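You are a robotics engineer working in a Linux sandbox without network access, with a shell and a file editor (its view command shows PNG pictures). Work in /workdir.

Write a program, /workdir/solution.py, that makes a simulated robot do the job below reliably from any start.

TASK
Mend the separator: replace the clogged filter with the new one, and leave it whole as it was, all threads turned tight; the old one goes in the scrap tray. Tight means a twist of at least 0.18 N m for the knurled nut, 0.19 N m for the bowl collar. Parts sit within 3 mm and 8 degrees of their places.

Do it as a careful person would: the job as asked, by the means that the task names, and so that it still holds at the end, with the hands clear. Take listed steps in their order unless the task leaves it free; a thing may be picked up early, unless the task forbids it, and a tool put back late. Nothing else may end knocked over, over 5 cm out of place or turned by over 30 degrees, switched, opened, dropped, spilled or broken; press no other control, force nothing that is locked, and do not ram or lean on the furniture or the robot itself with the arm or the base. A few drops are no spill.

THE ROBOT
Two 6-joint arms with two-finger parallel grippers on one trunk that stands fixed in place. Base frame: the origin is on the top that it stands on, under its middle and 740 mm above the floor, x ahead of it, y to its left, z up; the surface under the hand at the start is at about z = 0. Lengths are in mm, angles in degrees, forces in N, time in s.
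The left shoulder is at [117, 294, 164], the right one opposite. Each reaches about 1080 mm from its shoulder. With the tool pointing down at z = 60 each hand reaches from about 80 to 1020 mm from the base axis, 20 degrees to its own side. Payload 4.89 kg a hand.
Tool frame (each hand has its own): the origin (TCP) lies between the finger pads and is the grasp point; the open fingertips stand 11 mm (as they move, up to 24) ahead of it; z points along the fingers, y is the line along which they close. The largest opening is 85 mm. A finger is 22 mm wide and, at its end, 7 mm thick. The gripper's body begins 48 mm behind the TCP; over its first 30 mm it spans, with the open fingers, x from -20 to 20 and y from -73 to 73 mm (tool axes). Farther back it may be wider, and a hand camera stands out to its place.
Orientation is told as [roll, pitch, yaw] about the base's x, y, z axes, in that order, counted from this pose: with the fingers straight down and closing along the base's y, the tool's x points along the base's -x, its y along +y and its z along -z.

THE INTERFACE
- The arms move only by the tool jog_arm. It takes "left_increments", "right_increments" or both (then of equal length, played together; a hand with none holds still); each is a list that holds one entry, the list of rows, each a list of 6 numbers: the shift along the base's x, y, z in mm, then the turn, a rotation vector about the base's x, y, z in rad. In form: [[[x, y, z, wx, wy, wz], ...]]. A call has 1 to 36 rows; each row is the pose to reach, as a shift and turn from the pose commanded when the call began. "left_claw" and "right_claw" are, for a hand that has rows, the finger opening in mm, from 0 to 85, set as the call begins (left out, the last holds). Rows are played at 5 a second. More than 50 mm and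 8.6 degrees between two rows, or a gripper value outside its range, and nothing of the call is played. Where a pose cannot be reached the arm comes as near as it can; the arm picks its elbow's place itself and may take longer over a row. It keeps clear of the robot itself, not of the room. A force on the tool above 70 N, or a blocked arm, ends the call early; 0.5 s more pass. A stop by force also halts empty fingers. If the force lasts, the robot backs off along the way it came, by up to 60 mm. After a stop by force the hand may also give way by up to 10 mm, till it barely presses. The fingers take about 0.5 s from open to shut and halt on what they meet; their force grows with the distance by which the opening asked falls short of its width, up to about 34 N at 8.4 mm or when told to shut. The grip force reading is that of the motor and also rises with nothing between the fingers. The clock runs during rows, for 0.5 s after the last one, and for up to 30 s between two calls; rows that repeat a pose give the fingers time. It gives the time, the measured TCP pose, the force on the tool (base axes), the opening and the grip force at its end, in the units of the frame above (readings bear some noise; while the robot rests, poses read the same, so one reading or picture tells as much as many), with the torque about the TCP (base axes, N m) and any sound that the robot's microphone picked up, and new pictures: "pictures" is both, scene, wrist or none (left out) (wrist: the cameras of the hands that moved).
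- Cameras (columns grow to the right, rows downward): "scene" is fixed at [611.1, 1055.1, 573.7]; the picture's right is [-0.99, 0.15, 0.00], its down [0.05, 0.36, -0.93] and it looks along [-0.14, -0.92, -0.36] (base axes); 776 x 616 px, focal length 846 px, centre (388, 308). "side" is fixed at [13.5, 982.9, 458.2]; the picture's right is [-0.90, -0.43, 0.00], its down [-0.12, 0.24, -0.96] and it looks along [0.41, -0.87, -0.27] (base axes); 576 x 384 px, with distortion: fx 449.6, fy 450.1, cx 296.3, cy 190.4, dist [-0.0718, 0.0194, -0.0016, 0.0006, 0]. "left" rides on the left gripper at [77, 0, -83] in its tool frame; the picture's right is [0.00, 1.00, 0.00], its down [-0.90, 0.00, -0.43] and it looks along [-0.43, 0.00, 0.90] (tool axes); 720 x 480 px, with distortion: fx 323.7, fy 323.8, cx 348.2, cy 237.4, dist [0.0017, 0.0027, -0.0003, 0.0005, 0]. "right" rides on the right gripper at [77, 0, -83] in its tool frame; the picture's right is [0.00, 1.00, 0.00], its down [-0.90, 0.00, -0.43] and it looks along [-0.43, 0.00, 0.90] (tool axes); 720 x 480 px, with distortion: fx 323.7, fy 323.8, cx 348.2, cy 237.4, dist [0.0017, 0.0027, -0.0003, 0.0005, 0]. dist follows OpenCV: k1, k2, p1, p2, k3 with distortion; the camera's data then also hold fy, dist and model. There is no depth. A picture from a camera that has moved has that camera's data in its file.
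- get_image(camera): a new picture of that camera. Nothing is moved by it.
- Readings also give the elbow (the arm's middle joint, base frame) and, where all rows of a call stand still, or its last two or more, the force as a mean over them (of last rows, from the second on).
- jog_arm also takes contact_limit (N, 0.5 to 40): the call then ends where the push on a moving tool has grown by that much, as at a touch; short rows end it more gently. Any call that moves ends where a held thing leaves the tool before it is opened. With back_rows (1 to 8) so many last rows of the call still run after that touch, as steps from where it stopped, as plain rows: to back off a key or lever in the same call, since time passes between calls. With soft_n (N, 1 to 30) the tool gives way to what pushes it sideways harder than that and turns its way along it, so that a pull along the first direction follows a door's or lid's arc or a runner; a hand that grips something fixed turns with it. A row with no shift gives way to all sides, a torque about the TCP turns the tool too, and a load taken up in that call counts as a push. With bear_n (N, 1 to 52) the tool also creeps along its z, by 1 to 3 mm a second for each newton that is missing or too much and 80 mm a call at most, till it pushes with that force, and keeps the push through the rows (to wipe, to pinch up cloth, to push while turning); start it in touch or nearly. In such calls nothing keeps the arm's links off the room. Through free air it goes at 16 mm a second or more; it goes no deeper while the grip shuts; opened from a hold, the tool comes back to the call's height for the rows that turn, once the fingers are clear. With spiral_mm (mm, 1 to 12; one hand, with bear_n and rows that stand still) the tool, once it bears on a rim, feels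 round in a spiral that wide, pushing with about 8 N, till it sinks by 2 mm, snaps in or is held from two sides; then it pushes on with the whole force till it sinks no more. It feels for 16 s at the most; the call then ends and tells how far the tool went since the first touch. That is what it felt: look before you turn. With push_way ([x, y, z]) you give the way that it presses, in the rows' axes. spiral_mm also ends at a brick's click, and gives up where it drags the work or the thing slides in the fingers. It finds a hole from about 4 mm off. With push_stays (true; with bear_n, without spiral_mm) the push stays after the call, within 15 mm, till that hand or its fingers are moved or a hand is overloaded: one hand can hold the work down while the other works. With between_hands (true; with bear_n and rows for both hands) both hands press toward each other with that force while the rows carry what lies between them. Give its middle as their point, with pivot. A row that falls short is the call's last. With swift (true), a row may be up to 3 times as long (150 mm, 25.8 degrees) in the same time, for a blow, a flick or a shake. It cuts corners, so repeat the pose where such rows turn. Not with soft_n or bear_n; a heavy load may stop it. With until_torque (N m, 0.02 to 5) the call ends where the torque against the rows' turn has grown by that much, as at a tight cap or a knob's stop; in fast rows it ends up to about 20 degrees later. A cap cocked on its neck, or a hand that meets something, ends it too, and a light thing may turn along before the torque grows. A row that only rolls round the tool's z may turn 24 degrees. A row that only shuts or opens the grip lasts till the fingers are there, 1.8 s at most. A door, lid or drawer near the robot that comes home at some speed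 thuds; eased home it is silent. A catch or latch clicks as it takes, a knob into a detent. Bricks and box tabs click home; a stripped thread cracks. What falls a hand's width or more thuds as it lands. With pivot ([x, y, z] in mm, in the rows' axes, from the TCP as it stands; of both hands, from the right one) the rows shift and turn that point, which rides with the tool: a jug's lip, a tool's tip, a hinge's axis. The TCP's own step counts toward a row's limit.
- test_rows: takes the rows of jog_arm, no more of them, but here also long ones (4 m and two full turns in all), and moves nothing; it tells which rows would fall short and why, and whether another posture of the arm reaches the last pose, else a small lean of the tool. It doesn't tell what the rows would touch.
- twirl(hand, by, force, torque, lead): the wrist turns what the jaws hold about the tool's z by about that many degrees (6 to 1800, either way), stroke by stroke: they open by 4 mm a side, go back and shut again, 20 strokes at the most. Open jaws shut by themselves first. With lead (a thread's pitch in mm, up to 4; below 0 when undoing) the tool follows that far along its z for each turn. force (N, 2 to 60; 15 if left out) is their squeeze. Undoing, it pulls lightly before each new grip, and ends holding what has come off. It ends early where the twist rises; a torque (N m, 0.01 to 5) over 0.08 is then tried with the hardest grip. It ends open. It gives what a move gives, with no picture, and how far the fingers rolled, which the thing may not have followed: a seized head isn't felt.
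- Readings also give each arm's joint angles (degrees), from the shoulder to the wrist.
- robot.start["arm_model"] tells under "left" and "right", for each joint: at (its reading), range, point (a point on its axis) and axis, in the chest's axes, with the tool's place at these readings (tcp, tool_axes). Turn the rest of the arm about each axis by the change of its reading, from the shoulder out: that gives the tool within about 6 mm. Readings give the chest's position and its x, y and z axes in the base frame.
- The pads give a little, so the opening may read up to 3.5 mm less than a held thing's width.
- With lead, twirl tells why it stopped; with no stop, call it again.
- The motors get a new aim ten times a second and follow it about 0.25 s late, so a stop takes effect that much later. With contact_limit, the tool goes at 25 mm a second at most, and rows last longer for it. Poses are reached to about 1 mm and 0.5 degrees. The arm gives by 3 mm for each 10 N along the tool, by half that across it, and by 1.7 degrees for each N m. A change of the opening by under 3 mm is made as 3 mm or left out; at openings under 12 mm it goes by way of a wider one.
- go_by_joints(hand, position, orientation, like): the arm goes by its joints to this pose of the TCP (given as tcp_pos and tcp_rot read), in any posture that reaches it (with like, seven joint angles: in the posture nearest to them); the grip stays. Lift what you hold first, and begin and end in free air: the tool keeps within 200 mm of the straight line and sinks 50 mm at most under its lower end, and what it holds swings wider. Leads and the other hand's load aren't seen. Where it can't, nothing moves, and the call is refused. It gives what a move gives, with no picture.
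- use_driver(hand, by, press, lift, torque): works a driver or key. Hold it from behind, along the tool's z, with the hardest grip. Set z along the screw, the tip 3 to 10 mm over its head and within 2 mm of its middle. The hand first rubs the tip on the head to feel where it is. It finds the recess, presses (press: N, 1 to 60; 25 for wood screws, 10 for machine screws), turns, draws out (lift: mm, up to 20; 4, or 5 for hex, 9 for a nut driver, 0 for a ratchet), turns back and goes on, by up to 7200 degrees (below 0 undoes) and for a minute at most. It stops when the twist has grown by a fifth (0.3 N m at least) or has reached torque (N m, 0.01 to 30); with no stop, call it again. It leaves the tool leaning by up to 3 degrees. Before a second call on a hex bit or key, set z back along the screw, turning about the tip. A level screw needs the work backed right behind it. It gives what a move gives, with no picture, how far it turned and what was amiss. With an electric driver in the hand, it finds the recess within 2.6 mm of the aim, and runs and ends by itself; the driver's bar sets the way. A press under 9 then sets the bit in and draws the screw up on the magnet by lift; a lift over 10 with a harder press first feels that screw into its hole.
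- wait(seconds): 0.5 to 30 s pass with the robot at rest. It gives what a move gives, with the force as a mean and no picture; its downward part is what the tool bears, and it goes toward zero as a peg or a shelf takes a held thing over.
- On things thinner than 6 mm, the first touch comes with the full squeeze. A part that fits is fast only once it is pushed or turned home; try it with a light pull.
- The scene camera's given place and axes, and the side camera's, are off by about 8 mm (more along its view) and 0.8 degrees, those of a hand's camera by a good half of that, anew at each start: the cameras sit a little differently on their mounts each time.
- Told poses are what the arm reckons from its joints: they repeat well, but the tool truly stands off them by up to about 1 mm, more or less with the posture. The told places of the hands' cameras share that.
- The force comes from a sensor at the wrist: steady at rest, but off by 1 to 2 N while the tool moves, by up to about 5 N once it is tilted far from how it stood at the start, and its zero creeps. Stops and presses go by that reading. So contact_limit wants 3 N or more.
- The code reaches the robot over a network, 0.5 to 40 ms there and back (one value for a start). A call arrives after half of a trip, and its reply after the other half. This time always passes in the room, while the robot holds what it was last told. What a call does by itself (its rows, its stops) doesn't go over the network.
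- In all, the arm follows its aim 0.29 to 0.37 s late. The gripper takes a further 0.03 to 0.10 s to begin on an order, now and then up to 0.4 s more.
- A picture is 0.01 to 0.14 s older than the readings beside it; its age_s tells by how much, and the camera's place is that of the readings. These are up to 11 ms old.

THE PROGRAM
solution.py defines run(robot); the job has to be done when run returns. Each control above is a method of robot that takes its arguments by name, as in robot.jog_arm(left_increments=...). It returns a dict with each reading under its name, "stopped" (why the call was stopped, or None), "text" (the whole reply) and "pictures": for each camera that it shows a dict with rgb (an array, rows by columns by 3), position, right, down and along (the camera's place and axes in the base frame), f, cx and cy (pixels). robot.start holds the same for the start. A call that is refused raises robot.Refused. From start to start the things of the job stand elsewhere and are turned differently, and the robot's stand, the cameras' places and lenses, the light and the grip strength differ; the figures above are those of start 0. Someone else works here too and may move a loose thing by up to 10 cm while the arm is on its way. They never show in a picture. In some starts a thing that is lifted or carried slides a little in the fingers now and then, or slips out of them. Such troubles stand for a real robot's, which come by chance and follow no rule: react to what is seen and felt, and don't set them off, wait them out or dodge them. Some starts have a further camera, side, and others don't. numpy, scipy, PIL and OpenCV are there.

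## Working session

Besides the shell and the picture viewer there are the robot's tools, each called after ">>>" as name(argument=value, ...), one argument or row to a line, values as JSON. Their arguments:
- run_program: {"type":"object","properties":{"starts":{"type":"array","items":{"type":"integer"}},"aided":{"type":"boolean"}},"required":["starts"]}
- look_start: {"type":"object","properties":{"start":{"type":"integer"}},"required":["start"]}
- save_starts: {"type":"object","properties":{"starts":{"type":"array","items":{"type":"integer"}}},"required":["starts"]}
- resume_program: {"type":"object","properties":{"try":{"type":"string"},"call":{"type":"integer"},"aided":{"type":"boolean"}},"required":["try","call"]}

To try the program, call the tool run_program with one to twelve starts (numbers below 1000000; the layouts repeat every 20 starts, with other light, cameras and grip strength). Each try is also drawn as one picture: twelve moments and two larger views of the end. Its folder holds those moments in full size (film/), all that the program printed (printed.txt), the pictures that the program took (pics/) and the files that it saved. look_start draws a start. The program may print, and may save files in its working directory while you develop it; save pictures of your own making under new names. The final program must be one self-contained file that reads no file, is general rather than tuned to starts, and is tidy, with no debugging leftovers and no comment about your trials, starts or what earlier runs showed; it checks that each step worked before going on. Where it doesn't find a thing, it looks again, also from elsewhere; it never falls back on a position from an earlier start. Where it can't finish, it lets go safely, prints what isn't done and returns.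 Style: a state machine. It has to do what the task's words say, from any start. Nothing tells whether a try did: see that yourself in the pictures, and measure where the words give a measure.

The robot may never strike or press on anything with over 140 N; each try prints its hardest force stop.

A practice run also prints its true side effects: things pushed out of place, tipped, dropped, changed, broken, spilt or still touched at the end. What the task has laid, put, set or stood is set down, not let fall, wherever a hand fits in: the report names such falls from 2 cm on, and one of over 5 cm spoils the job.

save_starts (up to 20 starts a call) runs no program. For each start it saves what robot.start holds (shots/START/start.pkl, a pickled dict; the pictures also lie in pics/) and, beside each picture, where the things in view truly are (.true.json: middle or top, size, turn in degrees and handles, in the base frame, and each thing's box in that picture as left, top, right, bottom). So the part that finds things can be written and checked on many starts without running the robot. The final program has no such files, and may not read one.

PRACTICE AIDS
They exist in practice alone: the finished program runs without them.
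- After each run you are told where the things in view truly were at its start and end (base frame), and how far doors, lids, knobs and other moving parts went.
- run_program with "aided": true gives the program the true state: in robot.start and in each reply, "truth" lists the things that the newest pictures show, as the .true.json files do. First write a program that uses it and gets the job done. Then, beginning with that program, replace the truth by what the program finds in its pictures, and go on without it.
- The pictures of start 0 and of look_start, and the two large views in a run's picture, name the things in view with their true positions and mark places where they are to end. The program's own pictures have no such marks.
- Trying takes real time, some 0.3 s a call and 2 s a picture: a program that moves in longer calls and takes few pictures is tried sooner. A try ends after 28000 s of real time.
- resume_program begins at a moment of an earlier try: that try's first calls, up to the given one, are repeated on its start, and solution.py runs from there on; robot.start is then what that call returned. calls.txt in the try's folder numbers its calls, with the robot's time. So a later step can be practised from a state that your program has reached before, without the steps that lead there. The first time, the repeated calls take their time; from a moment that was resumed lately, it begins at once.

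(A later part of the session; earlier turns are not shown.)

```bash
cd /workdir; cat src/d_arm.py
```

```text
# ------------------------------------------------------------------------------- arm

class Trouble(Exception):
    """A step cannot be finished."""


class Dropped(Exception):
    """What the hand held has left it."""


class Arm:
    """One arm.  A pose is [x, y, z, roll, pitch, yaw]; the yaw is not wrapped."""

    def __init__(self, robot, side):
        self.robot, self.side, self.reply = robot, side, robot.start
        self.aim = self.measured(0.0)
        self.holding = False
        self.tare = self.force[2]

    def read(self, name):
        return np.array(self.reply[f"{self.side}_{name}"], float)

    def measured(self, near_yaw=None):
        pose = np.r_[self.read("tcp_pos"), self.read("tcp_rot")]
        near_yaw = self.aim[5] if near_yaw is None else near_yaw
        pose[5] = near_yaw + (pose[5] - near_yaw + 180) % 360 - 180
        return pose

    @property
    def opening(self):
        return float(self.read("grip_width"))

    @property
    def force(self):
        return self.read("mean force" if f"{self.side}_mean force" in self.reply else "ft_force")

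    @property
    def load(self):
        """How much harder the tool is pulled down than when it was last free, N."""
        return self.tare - self.force[2]

    def rows(self, poses):
        back = tool_axes(self.aim[3:]).T
        rows = [[*(p[:3] - self.aim[:3]), *Rotation.from_matrix(tool_axes(p[3:]) @ back).as_rotvec()] for p in poses]
        return {f"{self.side}_increments": [np.array(rows).tolist()]}

    def play(self, poses, claw=None, **options):
        """Go through the poses.  False if the arm was stopped on the way."""
        if claw is not None:
            options[f"{self.side}_claw"] = float(claw)
        for first in range(0, len(poses), 36):
            part = poses[first:first + 36]
            self.reply = self.robot.jog_arm(**self.rows(part), **options)
            reached = self.measured((self.aim[5] + part[-1][5]) / 2)
            stopped = bool(self.reply["stopped"])
            short = "out of reach" in self.reply["text"] and np.abs(reached - part[-1]).max() > 4
            self.aim = reached if stopped or short else part[-1].copy()
            if self.holding and (self.opening < 5 or "left the" in (self.reply["stopped"] or "")):
                raise Dropped("the part has slipped from the fingers")
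            if stopped:
                return False
            if short:
                raise Trouble(f"the {self.side} arm cannot reach a pose")
        return True

    def line(self, goals, step=40.0, angle=8.0):
        """Poses on straight lines through the goals."""
        poses, start = [], self.aim
        for goal in goals:
            change = goal - start
            count = int(np.ceil(max(np.linalg.norm(change[:3]) / step, np.abs(change[3:]).sum() / angle, 1e-3)))
            poses += [start + change * (k + 1) / count for k in range(count)] + [goal]
            start = goal
        return poses

    def move(self, *goals, step=40.0, **options):
        if not self.play(self.line(goals, step), **options):
            raise Trouble(f"the {self.side} arm was stopped: {self.reply['stopped']}")

    def feel(self, goal, limit=4.0, step=2.0):
        """Go slowly to a pose.  True if something was touched on the way."""
        return not self.play(self.line([goal], step), contact_limit=limit)

    def rest(self, **options):
        self.play([self.aim] * 3, **options)

    def open_fingers(self, opening):
        self.holding = False
        self.rest(claw=min(opening, 85.0))
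        self.tare = self.force[2]

    def shut_fingers(self, width):
        """True if the fingers have shut on something of that width."""
        self.rest(claw=0.0)
        return abs(self.opening - width) < 3

    def can_reach(self, goals):
        poses = self.line(goals, 150.0, 60.0)
        return "every row is in reach" in self.robot.test_rows(**self.rows(poses))["text"]

    def picture(self):
        """A picture at rest in free air; later moves count from where the tool truly is."""
        self.rest(pictures="wrist")
        self.aim, self.tare = self.measured(), self.force[2]
        return self.reply["pictures"][self.side]

    def twist_at(self, pose, hub):
        """Step to a pose and read the torque on the tool about the upright through `hub`, N m."""
        self.play([pose] * 3)
        lever = self.read("tcp_pos") - at(hub, 0)
        return float(self.read("torque")[2] + np.cross(lever, self.force)[2] / 1000)


def backed(pose, distance):
    """A tool pose drawn back along the fingers."""
    return pose - np.r_[distance * tool_axes(pose[3:])[:, 2], 0.0, 0.0, 0.0]


def raised(pose, height):
    return pose + np.array([0.0, 0.0, height, 0.0, 0.0, 0.0])


# ------------------------------------------------------------------- grips and room

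SLACK = 15.0            # the open fingers stand this much wider than a part
PAD = 14.0              # the middle of the pads' hold lies this far ahead of the TCP
PITCHES = (-48.0, 58.0)  # between these the wrist stays off the table


def fingertips(opening):
    """The corners of the fingertips in tool axes."""
    ahead = 24 - 13 * (opening / 85) ** 2
    return np.array([(x, y * (opening / 2 + 7), ahead) for x in (-11, 11) for y in (-1, 1)])


def hand_spheres(opening):
    """The hand as spheres (x, y, z, radius) in tool axes; the first 24 are the pads."""
    half, ahead = opening / 2, fingertips(opening)[0, 2]
    sides = [(x, half + 3.5, ahead - back, 3.5) for x in (-7.5, 0, 7.5) for back in (3.5, 10, 17, 25)]
    sides += [(0, half + 12, -14, 12), (0, half + 15, -38, 15), (0, 28 + 0.6 * half, -62, 20)]
    body = [(0, 0, -68, 20), (0, 0, -102, 40), (0, 0, -145, 46), (0, 0, -190, 50), (0, 0, -242, 60),
            (77, 0, -83, 26), (52, 0, -112, 20), (-44, 0, -112, 27)]
    return np.array([(x, sign * y, z, r) for x, y, z, r in sides for sign in (1, -1)] + body, float)


def slab(xy, yaw, size, top):
    return (xy[0], xy[1], yaw, size[0] / 2, size[1] / 2, 0.0, top)


def post(xy, radius, top):
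    return (xy[0], xy[1], 0.0, 0.0, 0.0, radius, top)


def posts_of(part, pose):
    """Posts that stand for a part, however it lies."""
    lean = np.sin(np.radians(pose.tilt))
    ends = [(pose.point(height), radius) for radius, *heights in (BOWL_BODY if part is BOWL else part.tiers)
            for height in heights]
    return [post(point, radius, point[2] + radius * lean) for point, radius in ends]


def distances(points, solids):
    """From each point to each upright solid (x, y, yaw, half length, half width, rounding, top)."""
    dx, dy = points[:, :1] - solids[:, 0], points[:, 1:2] - solids[:, 1]
    cos, sin = heading(solids[:, 2])
    beside = np.hypot(np.maximum(np.abs(dx * cos + dy * sin) - solids[:, 3], 0),
                      np.maximum(np.abs(dy * cos - dx * sin) - solids[:, 4], 0)) - solids[:, 5]
    return np.hypot(np.maximum(beside, 0), np.maximum(points[:, 2:] - solids[:, 6], 0))


def clearance(pose, opening, solids):
    """The least gap between the hand and the solids, leaving out a floor just under the pads."""
    axes, spheres = tool_axes(pose[3:]), hand_spheres(opening)
    gaps = distances(pose[:3] + spheres[:, :3] @ axes.T, solids) - spheres[:, 3:]
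    gaps[:24, solids[:, 6] < pose[2] + (fingertips(opening) @ axes[2]).min() - 0.5] = np.inf
    return float(gaps.min())


@dataclass
class Reach:
    """A tool pose to choose from."""
    tool: np.ndarray
    opening: float
    cost: float             # worth so many mm of room
    width: float = 0.0      # of what it grips


def holds(part, pose):
    """Ways for the pads to meet a loose part, as (point, closing direction, finger direction, width, cost):
    along its axis, aslant, across it, or by its end faces."""
    lies = pose.tilt > 50 and part is not BOWL
    level = unit(np.cross(UP, pose.axis)) if pose.tilt > 1 else np.array([0.0, 1.0, 0.0])
    for end in [pose, pose.flipped(part)] if lies else [pose]:
        middle = end.point(part.height / 2)
        for spin, lean in product(range(0, 360, 15), (0, 15, -15, 30, -30, -40, 50, 56, 90)):
            closing = turn(np.radians(spin) * end.axis) @ level
            along = turn(np.radians(lean) * closing) @ -end.axis
            yield middle if lean == 90 else end.point(part.grip - PAD), closing, along, part.width, abs(lean) / 4
        for swing, aside in product((0, 20, -20), (0, 6, -6)) if lies else ():
            along = turn(np.radians(swing) * end.axis) @ np.cross(end.axis, unit(np.cross(end.axis, UP)))
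            yield middle + aside * level, end.axis, along, part.height, 30 + abs(swing) / 10 + abs(aside) / 3


def grasps(part, pose):
    """The tool poses for these holds, with the fingertips clear of the floor; for tight places also
    with a narrower opening or a higher grip."""
    floor, top = pose.base(part)[2], max(solid[-1] for solid in posts_of(part, pose))
    for point, closing, along, width, cost in holds(part, pose):
        axes = np.array([np.cross(closing, along), closing, along]).T
        roll, pitch, yaw = tool_angles(axes)
        if abs(roll) < 35 and PITCHES[0] < pitch < PITCHES[1]:
            x, y, z = point - PAD * along
            z = max(z, floor + 1.5 - (fingertips(width) @ axes[2]).min())
            for slack, higher in product((SLACK, 7.0), (0.0, 5.0, 11.0) if top - floor > 27 else (0.0, 2.5)):
                extra = abs(roll) / 8 + abs(yaw) / 200 + (SLACK - slack) * 0.8 + 3.5 * np.sqrt(higher)
                yield Reach(np.array([x, y, z + higher, roll, pitch, yaw]), width + slack, cost + extra, width)


def lean_of(grip):
    """The pitch at which the tool holds a part upright; `grip` is the part's pose in tool axes."""
    return float(np.degrees(np.arctan2(grip.axis[0], -grip.axis[2]))) if abs(grip.axis[1]) < 0.5 else 90.0


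def in_base(grip, tool):
    axes = tool_axes(tool[3:])
    return Pose(tool[:3] + axes @ grip.foot, axes @ grip.axis, grip.support)


def in_tool(pose, tool):
    axes = tool_axes(tool[3:])
    return Pose(axes.T @ (pose.foot - tool[:3]), axes.T @ pose.axis, pose.support)


def resting(part, grip, point, yaw):
    """The tool pose that rests a held part on a point: standing if the grip allows it, else lying."""
    lean = lean_of(grip)
    tool = np.array([0.0, 0.0, 0.0, 0.0, lean if abs(lean) < 65 else lean - np.copysign(90, lean), yaw])
    base = in_base(grip, tool).base(part)
    base[2] = min(base[2], (fingertips(part.width) @ tool_axes(tool[3:])[2]).min() - 0.6)
    return tool + np.r_[point - base, 0.0, 0.0, 0.0]


@dataclass(frozen=True)
class Thread:
    """A threaded part and how the hand turns it."""
    name: str
    pitch: float
    travel: float           # degrees from tight to free
    z: float                # height of the grip's middle when it is tight
    ahead: float            # how far that middle lies ahead of the TCP
    tilt: float             # lean of the fingers
    width: float
    sweep: tuple            # yaws between which a stroke turns
    stride: float           # degrees a row
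    needed: float           # N m that count as tight
    goal: float             # N m that it is turned to
    watch: float            # N m that end a brisk stroke
    hard_seat: bool         # whether it has to be eased on to its seat

    def rise(self, undone):
        return self.pitch * float(np.clip(undone, 0, self.travel)) / 360

    def pose(self, hub, yaw, undone):
        """The tool pose on the part when it is undone by that many degrees."""
        return backed(np.r_[at(hub, self.z + self.rise(undone)), 0.0, -self.tilt, yaw], self.ahead)


COLLAR_THREAD = Thread(name="bowl collar", pitch=2.0, travel=1120.0, z=66.5, ahead=10.0, tilt=46.0, width=57.0,
                       sweep=(0.0, 120.0), stride=8.0, needed=0.19, goal=0.45, watch=0.55, hard_seat=True)
NUT_THREAD = Thread(name="knurled nut", pitch=1.25, travel=2140.0, z=137.0, ahead=0.0, tilt=0.0, width=26.4,
                    sweep=(-90.0, 180.0), stride=15.0, needed=0.18, goal=0.31, watch=0.1, hard_seat=False)
```

```bash
cd /workdir; cat src/e_bench.py
```

```text
# ----------------------------------------------------------------------------- bench

LOOKOUTS = [upright(xy, 400.0, yaw) for xy, yaw in
            (((280, 40), 0), ((380, 60), 0), ((300, -100), 0), ((340, 40), 90), ((340, 40), -90))]
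OPEN_AIR = np.array([420.0, -60.0])     # here the right hand is well clear of the robot
LEAFLET_FOOT = 166.0    # from the middle of the board
STUCK = 3.5             # N: a lifted part that pulls harder is taking the separator along


def put_height(part):
    """Where a part's foot comes to rest when it is slipped over the stem."""
    return part.seat + (NUT_THREAD.rise(NUT_THREAD.travel) if part is NUT else 0.0)


class Bench:
    """What is known of the table, and how the right hand looks at it and moves things on it."""

    def __init__(self, robot):
        self.arm = Arm(robot, "right")
        self.mount, self.gains = np.zeros(6), np.ones(3)
        self.board = self.plate = self.tray = None
        self.stack = {part: part.seat for part in (OLD, BAFFLE, NUT, BOWL)}     # on the stem: height of the foot
        self.loose = {}                             # elsewhere: pose when last seen
        self.held = self.grip = None                # the part in the hand, and its pose in tool axes
        self.lost = None                            # a part that has slipped and is not yet found

    @property
    def hub(self):
        """The separator's axis."""
        return self.plate.centre

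    # Getting about.

    def floors(self):
        """What things can lie on."""
        return [post(self.hub, 2000, 0.0), slab(self.tray.centre, self.tray.yaw, self.tray.size, TRAY_FLOOR_Z),
                *(slab(box.centre, box.yaw, box.size, box.top) for box in (self.board, self.plate))]

    def floor_at(self, xy):
        floors = np.array(self.floors())
        return floors[distances(at(xy, 0.0)[None], floors)[0] == 0, 6].max()

    def obstacles(self, but=None):
        """The separator, the tray's walls, the leaflet that leans behind the board, and the parts."""
        hub, tray, board = self.hub, self.tray, self.board
        found = [slab(hub, self.plate.yaw, (57, 57), 51), slab(hub, self.plate.yaw, (13, 110), 40),
                 post(hub, 25.5, 68), post(hub, 17, 76), post(hub, 4, STEM_TOP)]
        for quarter in range(4):
            yaw, (length, width) = tray.yaw + 90 * quarter, np.roll(tray.size, quarter)
            found.append(slab(tray.centre + (length / 2 - 2.5) * heading(yaw), yaw, (5, width), tray.top))
        front = max([LEAFLET_FOOT] + [board.ahead(pose.base(part)) + 15 for part, pose in self.loose.items()])
        for z in range(15, 290, 15):
            found.append(slab(board.centre + (front + 20 + (z - 15) / 2.8) * heading(board.yaw), board.yaw, (40, 520), z))
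        stacked = {part: Pose(at(hub, z), UP) for part, z in self.stack.items()}
        for part, pose in {**stacked, **self.loose}.items():
            found += posts_of(part, pose) if part is not but else []
        return found

    def solids(self, but=None):
        """All that the hand has to keep off."""
        return np.array(self.floors() + self.obstacles(but))

    def safe_height(self):
        """The TCP height at which hand and load pass over everything."""
        tops = [STEM_TOP + (self.lost.height if self.lost else 0.0)]
        tops += [z + part.height for part, z in self.stack.items()]
        tops += [pose.point(part.height)[2] for part, pose in self.loose.items()]
        hang = 24.0
        if self.held:
            aslant = self.held.width / 2 if abs(lean_of(self.grip)) > 8 else 0.0
            hang = max(hang, np.linalg.norm(self.grip.foot) + (12 if self.held is BOWL else 2) + aslant)
        return max(tops) + hang + 10

    def route(self, goal):
        """Up, over and down to a tool pose."""
        here, height = self.arm.aim, self.safe_height()
        if apart(here, goal) < 6 and np.abs(here[3:] - goal[3:]).max() < 6:
            return [goal]
        return [raised(pose, height - pose[2]) for pose in (here, goal) if pose[2] < height] + [goal]

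    def travel(self, goal, **options):
        self.arm.move(*self.route(goal), step=22.0 if self.held else 40.0, **options)

    def rise(self):
        self.arm.move(raised(self.arm.aim, max(0.0, self.safe_height() - self.arm.aim[2])), step=20.0)

    def choose(self, options, but=None, least=0.5):
        """Of tool poses, the best one that is in reach and leaves the open hand room, or None."""
        solids = self.solids(but)
        rooms = [min(8.0, clearance(o.tool, o.width or o.opening, solids),
                     *(clearance(backed(o.tool, back), o.opening, solids) for back in (0, 25, 50))) for o in options]
        ranked = sorted(zip(rooms, options), key=lambda pair: pair[1].cost - pair[0])
        for option in [option for room, option in ranked if room >= least][:40]:
            route = self.route(option.tool)
            aloft = [pose for pose in self.arm.line(route, 25.0, 15.0) if pose[2] > self.safe_height() - 1]
            if all(clearance(pose, 85.0, solids) > 0 for pose in aloft[2:]):
                if self.arm.can_reach(route + [backed(option.tool, 80)]):
                    return option
        return None

    def look(self, goal=None):
        if goal is not None:
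            self.travel(goal)
        return View(self.arm.picture(), self.mount, self.gains)

    def look_over(self, xy, z, yaw=0.0):
        """A picture from above a place, or from as near to it as the arm can get."""
        goals = [upright(xy + share * (OPEN_AIR - xy), z, yaw) for share in np.linspace(0, 1, 8)]
        return self.look(next((goal for goal in goals if self.arm.can_reach(self.route(goal))), goals[-1]))

    # Finding the separator, the tray and the parts.

    def survey(self):
        """Find the board, the separator's plate and the tray from above.  Gives the picture."""
        for lookout in LOOKOUTS:
            self.arm.move(raised(self.arm.aim, max(0.0, 300 - self.arm.aim[2])), lookout)
            picture = self.arm.picture()
            self.gains = white_balance(View(picture))
            view = View(picture, self.mount, self.gains)
            board, tray = find_board(view), find_tray(view)
            plate = board and find_plate(view, board)
            if plate and tray:
                self.board, self.plate, self.tray = board, plate, tray
                return view
        raise Trouble("the separator and the scrap tray are not both to be seen")

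    def sight_hub(self, view, reach):
        """A pose on the separator's axis: that of the bowl if it is on, else that of the head."""
        if BOWL not in self.stack:
            return sight_head(view, self.stack, self.hub, reach)
        bowl, nut = (Pose(at(self.hub, self.stack[part]), UP) for part in (BOWL, NUT))
        return sight(view, BOWL, bowl, reach, [(NUT, nut)])

    def calibrate(self):
        """Learn how the camera sits on the hand from views of the drain.  True if they agree."""
        views, sightings = [], []
        for offset, z, yaw in (((0, 0), 270, 0), ((50, -60), 205, 0), ((50, 60), 205, 0), ((0, 0), 190, -90),
                               ((0, 0), 190, 180), ((0, 0), 190, 90), ((0, 0), 190, 0)):
            pose = upright(self.hub + offset, z, yaw)
            view = self.look(pose) if self.arm.can_reach([pose]) else None
            drain = view and self.sight_hub(view, 32)
            if drain:
                views.append(view)
                sightings.append(drain)
                self.plate.centre = sightings[0].foot[:2]
        if len(views) < 5:
            return False
        mount, hub, misses = calibrate(views, sightings)
        if np.sort(misses)[4] > 1.2 or misses[-1] > 1.2:
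            return False
        self.mount, self.plate.centre = mount, hub
        return True

    def centre_on_hub(self):
        """Measure the separator's axis anew.  Gives the picture."""
        aside = 0.0 if self.held is None else 40.0 if self.held is BOWL else 18.0
        for attempt, yaw in enumerate((0, 90, 0, -90, 0)):
            view = self.look(upright(self.hub + aside * heading(yaw), self.safe_height() + 3, yaw))
            found = self.sight_hub(view, 14 if attempt == 0 else 30)
            if found:
                moved, self.plate.centre = apart(found.foot, self.hub), found.foot[:2]
                if moved < 2.5:
                    return view
            elif attempt == 1:
                self.survey()
        raise Trouble("the separator is not to be seen")

    def on_stem(self, part):
        """The pose of a part if two pictures show it on the stem, else None."""
        height = self.safe_height() + 3
        return fit_on_stem([self.look(upright(self.hub, height, yaw)) for yaw in (90, 0)], part, self.hub)

    def is_seated(self, part, height):
        """Look whether a part is on the stem at that height, and keep in mind where it is."""
        pose = self.on_stem(part)
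        self.stack.pop(part, None)
        self.loose.pop(part, None)
        seated = pose is not None and abs(pose.foot[2] - height) < 3
        if seated:
            self.stack[part], self.plate.centre = height, pose.foot[:2]
        elif pose:
            self.loose[part] = pose
        self.lost = None if pose else part
        return seated

    def viewpoint(self, part, point, taken):
        """A tool pose from which the camera has a clear view of a point, well away from the views taken."""
        solids, options = self.solids(part), []
        for yaw, back in product((0.0, 90.0, -90.0, 45.0, -45.0, 135.0, 180.0), (0.0, 45.0)):
            tool = upright(point[:2] - back * heading(self.board.yaw), max(self.safe_height(), point[2] + 105), yaw)
            eye = tool[:3] + tool_axes(tool[3:]) @ (77, 0, -83)
            if all(np.linalg.norm(eye - view.eye) > 100 for view in taken):
                room = distances(point + np.linspace(0.15, 0.8, 12)[:, None] * (eye - point), solids).min()
                options.append(Reach(tool, self.arm.opening, abs(yaw) / 100 + back / 15 - min(room, 16.0)))
        best = self.choose(options, part)
        return best and best.tool

    def spots(self, views, part, area, levels):
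        """Points in an area where pictures may show a loose part, the likeliest first."""
        points, scores = patches(views, part, area & (self.board.ahead(PLAN) < LEAFLET_FOOT + 15), levels)
        known = ramp(4 - distances(points, np.array(self.obstacles(part))).min(1), 6)
        return points[np.argsort(0.7 * known - 0.2 * (self.board.depth(points) > 0) - scores)]

    def examine(self, part, near):
        """The pose of a part that is near a point, from two sides, or None."""
        views = []
        for _ in range(2):
            tool = self.viewpoint(part, near, views)
            if tool is None:
                return None
            views.append(self.look(tool))
        area = np.linalg.norm(PLAN - near[:2], axis=-1) < 45
        for point in self.spots(views, part, area, near[2] + np.arange(-24, 25, 4))[:2]:
            free = fit_bowl(views, point) if part is BOWL else fit_ring(views, part, point)
            middle = free.point(part.middle)
            standing = fit_standing(views, part, at(middle, self.floor_at(middle)))
            pose = standing if standing.support > free.support - 0.1 else free
            if pose.support > 0.5 and merit(views, part, pose) > 0.7:
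                return pose
        return None

    def search(self, part):
        """Yield poses, or None, from ever wider looks for a part."""
        if part in self.loose:
            yield self.examine(part, self.loose[part].point(part.middle))
            del self.loose[part]
        for back, z, spread in ((0, 340, 110), (110, 400, 220)):
            views = [self.look_over(self.hub + (-back, aside), z) for aside in (spread, -spread, 0)]
            self.tray = find_tray(views[-1]) or self.tray
            for point in self.spots(views, part, self.board.depth(PLAN) > -200, np.arange(6, 120, 8))[:3]:
                yield self.examine(part, point)

    def locate(self, part):
        """Find a loose part: where it was last seen, or else anywhere on the table."""
        pose = next(filter(None, self.search(part)), None)
        if pose is None:
            raise Trouble(f"the {part.name} is not to be found")
        self.loose[part], self.lost = pose, None
        return pose

    # Taking.

    def close_on(self, part, pose, width):
        """Shut the fingers on a part that has the given pose.  True if they hold it."""
        opening = self.arm.opening
        if not self.arm.shut_fingers(width):
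            self.arm.open_fingers(opening)
            return False
        seen = in_tool(pose, self.arm.measured())
        axis = unit(seen.axis * ([0, 1, 0] if abs(seen.axis[1]) > 0.7 else [1, 0, 1]))
        grip = Pose(seen.point(part.height / 2) * [1, 0, 1] - part.height / 2 * axis, axis)
        self.held, self.grip = part, grip.flipped(part) if axis[2] > 0.5 and part is not BOWL else grip
        self.arm.holding = True
        return True

    def let_go(self):
        self.arm.open_fingers(self.arm.opening + SLACK)
        self.held = self.grip = None

    def check_grip(self, view):
        """Look whether the held part has slid in the fingers, and if so, how it sits now."""
        if abs(lean_of(self.grip)) > 20:
            return None
        tool = self.arm.measured()
        x, y, z = tool_axes(tool[3:]).T
        pose, shape = in_base(self.grip, tool), with_collar(-10) if self.held is BOWL else self.held
        tries = [fit([view], shape, Pose(pose.foot + aside * x + out * z, pose.axis), ((x, 3.0), (y, 0.5), (z, 3.0)),
                     [(y, 6.0)]) for aside in (0, -5, 5) for out in (0, 5, 10)]
        found = max(tries, key=lambda p: merit([view], self.held, p) - 0.01 * np.linalg.norm(p.foot - pose.foot))
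        shift, ray = found.point(shape.middle) - pose.point(shape.middle), unit(pose.point(shape.middle) - view.eye)
        slid = np.hypot(np.linalg.norm(np.cross(shift, ray)) / 1.3, shift @ ray / 4.0) > 1
        if found.support > 0.45 and (slid or np.linalg.norm(found.axis - pose.axis) > 0.1):
            seen = in_tool(found, tool)
            self.grip = Pose(seen.foot * [1, 0, 1], unit(seen.axis * [1, 0, 1]))
        return in_tool(found, tool)

    def close_in(self, part, pose, grasp):
        """Feel the last way to a grasp and shut the fingers.  True if they hold the part."""
        start = self.arm.aim
        self.arm.feel(grasp.tool, 6.0, 4.0)
        if np.linalg.norm(self.arm.aim[:3] - grasp.tool[:3]) < 3 and self.close_on(part, pose, grasp.width):
            return True
        self.arm.move(start, step=15.0)
        return False

    def take_off(self, part):
        """Lift the topmost part off the separator.  False if it is still fast on it."""
        if self.held is not part:
            self.centre_on_hub()
            pose = Pose(at(self.hub, self.stack[part]), UP)
            grasp = Reach(upright(self.hub, pose.point(part.grip)[2]), part.width + SLACK, 0.0, part.width)
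            self.travel(upright(self.hub, self.safe_height()), claw=grasp.opening)
            if not self.close_in(part, pose, grasp):
                self.is_seated(part, put_height(part))
                raise Trouble(f"the {part.name} cannot be gripped")
        seat = self.arm.aim
        self.arm.play([raised(seat, height) for height in (2, 4, 6, 6, 6, 6)])
        if self.arm.load > STUCK:
            self.arm.play([raised(seat, height) for height in (4, 2, 0)])
            self.let_go()
            self.rise()
            return False
        del self.stack[part]
        self.rise()
        return True

    def pick_up(self, part):
        """Take a loose part from wherever it is."""
        failed, last = [], None
        for _ in range(6):
            pose = self.locate(part)
            fresh = [g for g in grasps(part, pose) if all(np.abs(g.tool[3:] - f.tool[3:]).max() > 20 for f in failed)]
            grasp = self.choose(fresh, part)
            if grasp is None:
                raise Trouble(f"the hand has no room at the {part.name}")
            self.travel(backed(grasp.tool, part.height - part.grip + 45), claw=grasp.opening)
            found = sight(self.look(), part, pose, 12)
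            if found is None and (last is None or apart(last.foot, pose.foot) > 3):
                last = pose
                continue
            grasp.tool[:3] += (found or pose).foot - pose.foot
            if self.close_in(part, found or pose, grasp):
                del self.loose[part]
                self.arm.move(raised(self.arm.aim, 20), step=10.0)
                return
            failed.append(grasp)
        raise Trouble(f"the {part.name} cannot be picked up")

    def fetch(self, part):
        """Get a part into the hand.  False if it is still fast on the separator."""
        if part in self.stack:
            return self.take_off(part)
        if self.held is not part:
            self.pick_up(part)
        return True

    # Placing.

    def held_pose(self):
        return in_base(self.grip, self.arm.measured())

    def lower(self, point, yaw):
        """Rest the held part on a point and let go.  False if it met something higher up."""
        part = self.held
        self.check_grip(self.look(resting(part, self.grip, point + 26 * UP, yaw)))
        if not self.arm.feel(resting(part, self.grip, point + 6 * UP, yaw), 5.0, 4.0):
            self.arm.feel(resting(part, self.grip, point - 10 * UP, yaw), 4.0, 1.5)
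        pose = self.held_pose()
        above = pose.base(part)[2] - point[2]
        if above > 11:
            return False
        self.let_go()
        self.loose[part] = Pose(pose.foot - above * UP, pose.axis)
        self.arm.move(backed(self.arm.aim, part.height - part.grip + 45), step=15.0)
        if sight(self.look(), part, self.loose[part], 14) is None:
            self.locate(part)
        return True

    def room_at(self, point, least):
        """The yaw at which the hand can best rest its load on a point, or None."""
        options = [Reach(resting(self.held, self.grip, point, yaw), self.arm.opening + SLACK, abs(yaw) / 100)
                   for yaw in (0.0, 90.0, -90.0, 45.0, -45.0, 135.0, 180.0)]
        best = self.choose(options, self.held, least)
        return best and best.tool[5]

    def set_aside(self):
        """Set the held part down on a clear place of the board."""
        part = self.held
        radius, wanted = (29.0, 55.0) if part is BOWL else (part.radius, 32.0)
        grid = PLAN[::4, ::4].reshape(-1, 2)
        grid = np.c_[grid, np.full(len(grid), BOARD_Z)][self.board.depth(grid) > radius + 20]
        solids = self.solids(part)
        solids = solids[solids[:, 6] > BOARD_Z]
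        room = (distances(grid, solids) - 25 * (solids[:, 6] > 90)).min(1) - radius
        liking = np.minimum(room, wanted) - 0.2 * np.linalg.norm(grid[:, :2] - self.hub, axis=1)
        for _ in range(12):
            point = grid[liking.argmax()]
            liking[np.linalg.norm(grid - point, axis=1) < 35] -= 1e3
            yaw = self.room_at(point, 7.0)
            if yaw is None:
                continue
            view = self.look_over(point[:2] + 45 * heading(yaw), self.safe_height(), yaw)
            if is_bare(view, self.board, point[:2], radius + 12) and self.lower(point, yaw):
                return
        raise Trouble(f"there is no room for the {part.name}")

    def sink(self, deepest, enough):
        """Feel straight down, again after each touch that lets it on.  True if the foot got low enough."""
        for _ in range(6):
            before = self.held_pose().foot[2]
            self.arm.feel(raised(self.arm.aim, deepest - before), 5.0, 2.0)
            now = self.held_pose().foot[2]
            if now < enough or before - now < 0.7:
                break
        return now < enough

    def put_on(self):
        """Slip the held part over the stem and let go."""
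        part = self.held
        hover = STEM_TOP + (13 if part is BOWL else 3)
        for offset in (0.0, 0.0, 1.3, -1.3, 2.4, -2.4):
            self.check_grip(self.centre_on_hub())
            xy = self.hub + [offset, 0]
            self.arm.move(resting(part, self.grip, at(xy, hover + 3), 0.0), step=15.0)
            self.arm.rest()
            self.arm.aim = self.arm.measured()
            self.arm.move(resting(part, self.grip, at(xy, hover), 0.0))
            if self.sink(put_height(part) - 5, put_height(part) + 2.5):
                self.let_go()
                self.stack[part] = put_height(part)
                self.rise()
                return
            self.rise()
        raise Trouble(f"the {part.name} does not go on")
```

```bash
cd /workdir; cat src/f_job.py
```

```text
# ------------------------------------------------------------------------------- job

class Job(Bench):
    """The state machine.  Each state does one step, checks it and names the next."""

    STEPS = ("prepare", "undo_collar", "remove_bowl", "undo_nut", "remove_nut", "remove_baffle", "scrap_filter",
             "fit_filter", "fit_baffle", "fit_nut", "tighten_nut", "fit_bowl", "tighten_collar", "inspect")
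    PATIENCE = 7            # times that a state may be entered

    def __init__(self, robot):
        super().__init__(robot)
        self.idle_arm = Arm(robot, "left")
        self.undone = {COLLAR_THREAD: 0.0, NUT_THREAD: 0.0}     # degrees from tight
        self.step = self.STEPS[0]                               # where the job goes on after a mishap

    # Threads.

    def on_thread(self, thread, yaw, turned=0.0):
        return thread.pose(self.hub, yaw, self.undone[thread] + turned)

    def grasp_thread(self, thread, yaw):
        """Come in along the fingers to a threaded part."""
        if thread is NUT_THREAD:
            self.stack[NUT] = NUT.seat + thread.rise(self.undone[thread])
        self.centre_on_hub()
        pose = self.on_thread(thread, yaw)
        self.travel(backed(pose, 70 if thread.tilt else 25), claw=thread.width + SLACK)
        if self.arm.feel(pose, 8.0, 5.0):
            raise Trouble(f"the hand cannot get at the {thread.name}")

    def leave_thread(self, thread):
        self.arm.open_fingers(thread.width + SLACK)
        self.arm.move(backed(self.arm.aim, 70 if thread.tilt else 25), step=20.0)

    def squeeze(self, thread):
        if not self.arm.shut_fingers(thread.width):
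            raise Trouble(f"the fingers do not hold the {thread.name}")

    def yaws_to(self, thread, end):
        start = self.arm.aim[5]
        return np.linspace(start, end, int(np.ceil(abs(end - start) / thread.stride)) + 1)[1:]

    def stroke(self, thread, end, lead=0.0, **options):
        """Turn to a yaw, following the thread's pitch `lead` degrees ahead.  False if it was stopped."""
        start = self.arm.aim[5]
        poses = [self.on_thread(thread, yaw, yaw - start + lead) for yaw in self.yaws_to(thread, end)]
        finished = self.arm.play(poses, **options)
        self.undone[thread] += self.arm.aim[5] - start
        return finished

    def swing_back(self, thread, end):
        self.arm.open_fingers(thread.width + 12)
        self.arm.play([self.on_thread(thread, yaw) for yaw in self.yaws_to(thread, end)])

    def comes_free(self):
        """Pull lightly: a part that is off its thread follows without resisting."""
        pose = self.arm.aim
        for height in (2.0, 5.0):
            self.arm.play([raised(pose, height - 1)] + [raised(pose, height)] * 4)
            free = self.arm.load < STUCK
            if not free:
                break
        self.arm.play([raised(pose, height / 2), pose])
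        return free

    def unscrew(self, thread):
        """Undo a threaded part; it ends free and in the fingers."""
        low, high = thread.sweep
        self.grasp_thread(thread, low)
        limit = self.undone[thread] + 2 * thread.travel
        while self.undone[thread] < limit:
            self.swing_back(thread, low)
            self.squeeze(thread)
            self.stroke(thread, high)
            if self.undone[thread] >= thread.travel and self.comes_free():
                self.undone[thread] = thread.travel
                return
        raise Trouble(f"the {thread.name} does not come undone")

    def idle_twist(self, thread):
        """What the torque sensor reads along a stroke with the fingers open, as (yaws, N m)."""
        low, high = thread.sweep
        yaws = np.arange(low, high + 1, 12.0) if thread.tilt else [low]
        readings = []
        for yaw in yaws:
            self.arm.move(self.on_thread(thread, yaw))
            readings.append(self.arm.twist_at(self.arm.aim, self.hub))
        return yaws, readings

    def screw_down(self, thread):
        """Run a threaded part down and tighten it.  Gives the twist that it has taken, N m."""
        low, high = thread.sweep
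        self.grasp_thread(thread, low)
        idle = self.idle_twist(thread)
        peak, strained, calm = 0.0, 0.0, np.inf
        while self.undone[thread] > -thread.travel:
            self.swing_back(thread, high)
            self.squeeze(thread)
            twist = 0.0
            while self.arm.aim[5] > low + 1 and twist < thread.goal:
                yaw = self.arm.aim[5]
                brisk = self.undone[thread] - 110 if thread.hard_seat else np.inf
                if calm > 40 and brisk > 10:
                    if not self.stroke(thread, max(low, yaw - brisk), -120.0, until_torque=thread.watch):
                        calm = 0.0
                    continue
                step = np.interp(self.undone[thread], (5, 30), (2.0, 8.0)) if thread.hard_seat else 4.0
                step = min(2.0 if thread.hard_seat and twist > thread.goal / 2 else step, yaw - low)
                self.undone[thread] -= step
                loaded = self.arm.twist_at(self.on_thread(thread, yaw - step), self.hub)
                twist = loaded - np.interp(yaw - step, *idle)
                calm = calm + step if twist < thread.goal / 4 else 0.0
                strained, peak = (strained + step, max(peak, twist)) if calm < 20 else (0.0, 0.0)
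                if not thread.hard_seat and strained > 70 and peak > thread.needed * max(1.1, 1.75 - strained / 400):
                    return peak                     # the pads slip on it
            if twist >= thread.goal:
                self.arm.open_fingers(thread.width + 12)
                twist = loaded - self.arm.twist_at(self.arm.aim, self.hub)
                if twist > (thread.needed + thread.goal) / 2:
                    return twist
        raise Trouble(f"the {thread.name} does not get tight")

    # The steps.

    def prepare(self):
        """Park the left hand, find everything and calibrate the camera."""
        self.idle_arm.move(raised(self.idle_arm.aim, max(0.0, 400 - self.idle_arm.aim[2])), upright((380, 780), 400))
        view = self.survey()
        if not self.calibrate():
            raise Trouble("the camera cannot be calibrated on the separator")
        view.remount(self.mount)
        self.board, self.tray = find_board(view) or self.board, find_tray(view) or self.tray
        self.locate(NEW)
        return "undo_collar"

    def undo_collar(self):
        self.unscrew(COLLAR_THREAD)
        self.leave_thread(COLLAR_THREAD)
        return "remove_bowl"

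    def remove_bowl(self):
        if not self.fetch(BOWL):
            return "undo_collar"
        self.set_aside()
        return "undo_nut"

    def undo_nut(self):
        self.unscrew(NUT_THREAD)
        self.stack[NUT] = put_height(NUT)
        self.close_on(NUT, Pose(at(self.hub, put_height(NUT)), UP), NUT.width)
        return "remove_nut"

    def remove_nut(self):
        if not self.fetch(NUT):
            return "undo_nut"
        self.set_aside()
        return "remove_baffle"

    def remove_baffle(self):
        if not self.fetch(BAFFLE):
            raise Trouble("the baffle disc is stuck")
        self.set_aside()
        return "scrap_filter"

    def find_tray_again(self):
        tray = find_tray(self.look_over(self.tray.centre + (50, 0), max(200.0, self.safe_height())))
        if tray:
            self.tray = tray
        else:
            self.survey()

    def is_scrapped(self):
        return OLD in self.loose and self.tray.depth(self.loose[OLD].base(OLD)) > 12

    def scrap_filter(self):
        if not self.fetch(OLD):
            raise Trouble("the clogged filter is stuck")
        self.find_tray_again()
        point = at(self.tray.centre, TRAY_FLOOR_Z)
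        yaw = self.room_at(point, 0.5)
        if yaw is None or not self.lower(point, yaw):
            raise Trouble("the clogged filter cannot be set in the tray")
        if not self.is_scrapped():
            return "scrap_filter"
        return "inspect" if BOWL in self.stack else "fit_filter"

    def fit_part(self, part):
        """Put a part on the stem.  True if it is then seen in its place."""
        if part not in self.stack:
            self.fetch(part)
            if abs(lean_of(self.grip)) > 8:
                self.set_aside()
                return False
            self.put_on()
        return self.is_seated(part, put_height(part))

    def fit_filter(self):
        return "fit_baffle" if self.fit_part(NEW) else "fit_filter"

    def fit_baffle(self):
        return "fit_nut" if self.fit_part(BAFFLE) else "fit_baffle"

    def fit_nut(self):
        self.undone[NUT_THREAD] = NUT_THREAD.travel
        return "tighten_nut" if self.fit_part(NUT) else "fit_nut"

    def tighten(self, thread, part):
        """Screw a thread home and see that `part` is then on its seat; if not, undo it again."""
        twist = self.screw_down(thread)
        self.leave_thread(thread)
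        pose = self.on_stem(part)
        if pose and abs(pose.foot[2] - part.seat) < 2.5 and self.undone[thread] < thread.travel / 4:
            self.stack[part] = part.seat
            print(f"The {thread.name} is tight at {twist:.2f} N m.")
            return True
        self.unscrew(thread)
        self.leave_thread(thread)
        return False

    def tighten_nut(self):
        return "fit_bowl" if self.tighten(NUT_THREAD, NUT) else "fit_nut"

    def fit_bowl(self):
        self.undone[COLLAR_THREAD] = COLLAR_THREAD.travel
        return "tighten_collar" if self.fit_part(BOWL) else "fit_bowl"

    def tighten_collar(self):
        return "inspect" if self.tighten(COLLAR_THREAD, BOWL) else "fit_bowl"

    def inspect(self):
        """See that the old filter is still in the tray, and clear the hand."""
        self.find_tray_again()
        self.locate(OLD)
        if not self.is_scrapped():
            return "scrap_filter"
        self.travel(upright(self.hub, 320))
        print("The separator is mended and the clogged filter is in the scrap tray.")
        return "done"

    # Mishaps.

    def find_dropped(self):
        """A part has slipped from the fingers: see whether it has come down on the stem."""
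        part = self.lost = self.held
        self.held = self.grip = None
        self.stack.pop(part, None)
        self.arm.open_fingers(part.width + SLACK)
        self.rise()
        self.arm.robot.wait(seconds=2.0)
        self.is_seated(part, put_height(part))
        return self.step

    def back_off(self):
        """Free the hand, so that the step can begin again."""
        if self.held and self.held not in self.stack:
            self.set_aside()
        self.withdraw()
        return self.step

    def withdraw(self):
        """Let go and draw back, as far as the arm can."""
        self.let_go()
        with suppress(Trouble):
            self.arm.move(backed(self.arm.aim, 70), step=20.0)

    def rest_load(self):
        """Lower what the hand holds on to whatever is below it, and let go."""
        if self.held:
            self.arm.feel(raised(self.arm.aim, -self.held_pose().base(self.held)[2] - 5), 4.0, 3.0)
        self.withdraw()

    def give_up(self):
        for way_out in (self.back_off, self.rest_load):
            try:
                way_out()
                break
            except (Trouble, Dropped, self.arm.robot.Refused) as trouble:
                print(f"While letting go: {trouble}")
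                self.arm.holding = False
        print("Not done:", ", ".join(self.STEPS[self.STEPS.index(self.step):]).replace("_", " "))
        return "done"

    def run(self):
        state, visits = self.step, Counter()
        while state != "done":
            visits[state] += 1
            self.step = state if state in self.STEPS else self.step
            try:
                state = getattr(self, state if visits[state] <= self.PATIENCE else "give_up")()
            except Dropped as slip:
                print(f"In {state}: {slip}")
                state = "find_dropped"
            except (Trouble, self.arm.robot.Refused) as trouble:
                print(f"In {state}: {trouble}")
                state = "back_off"


def run(robot):
    Job(robot).run()
```

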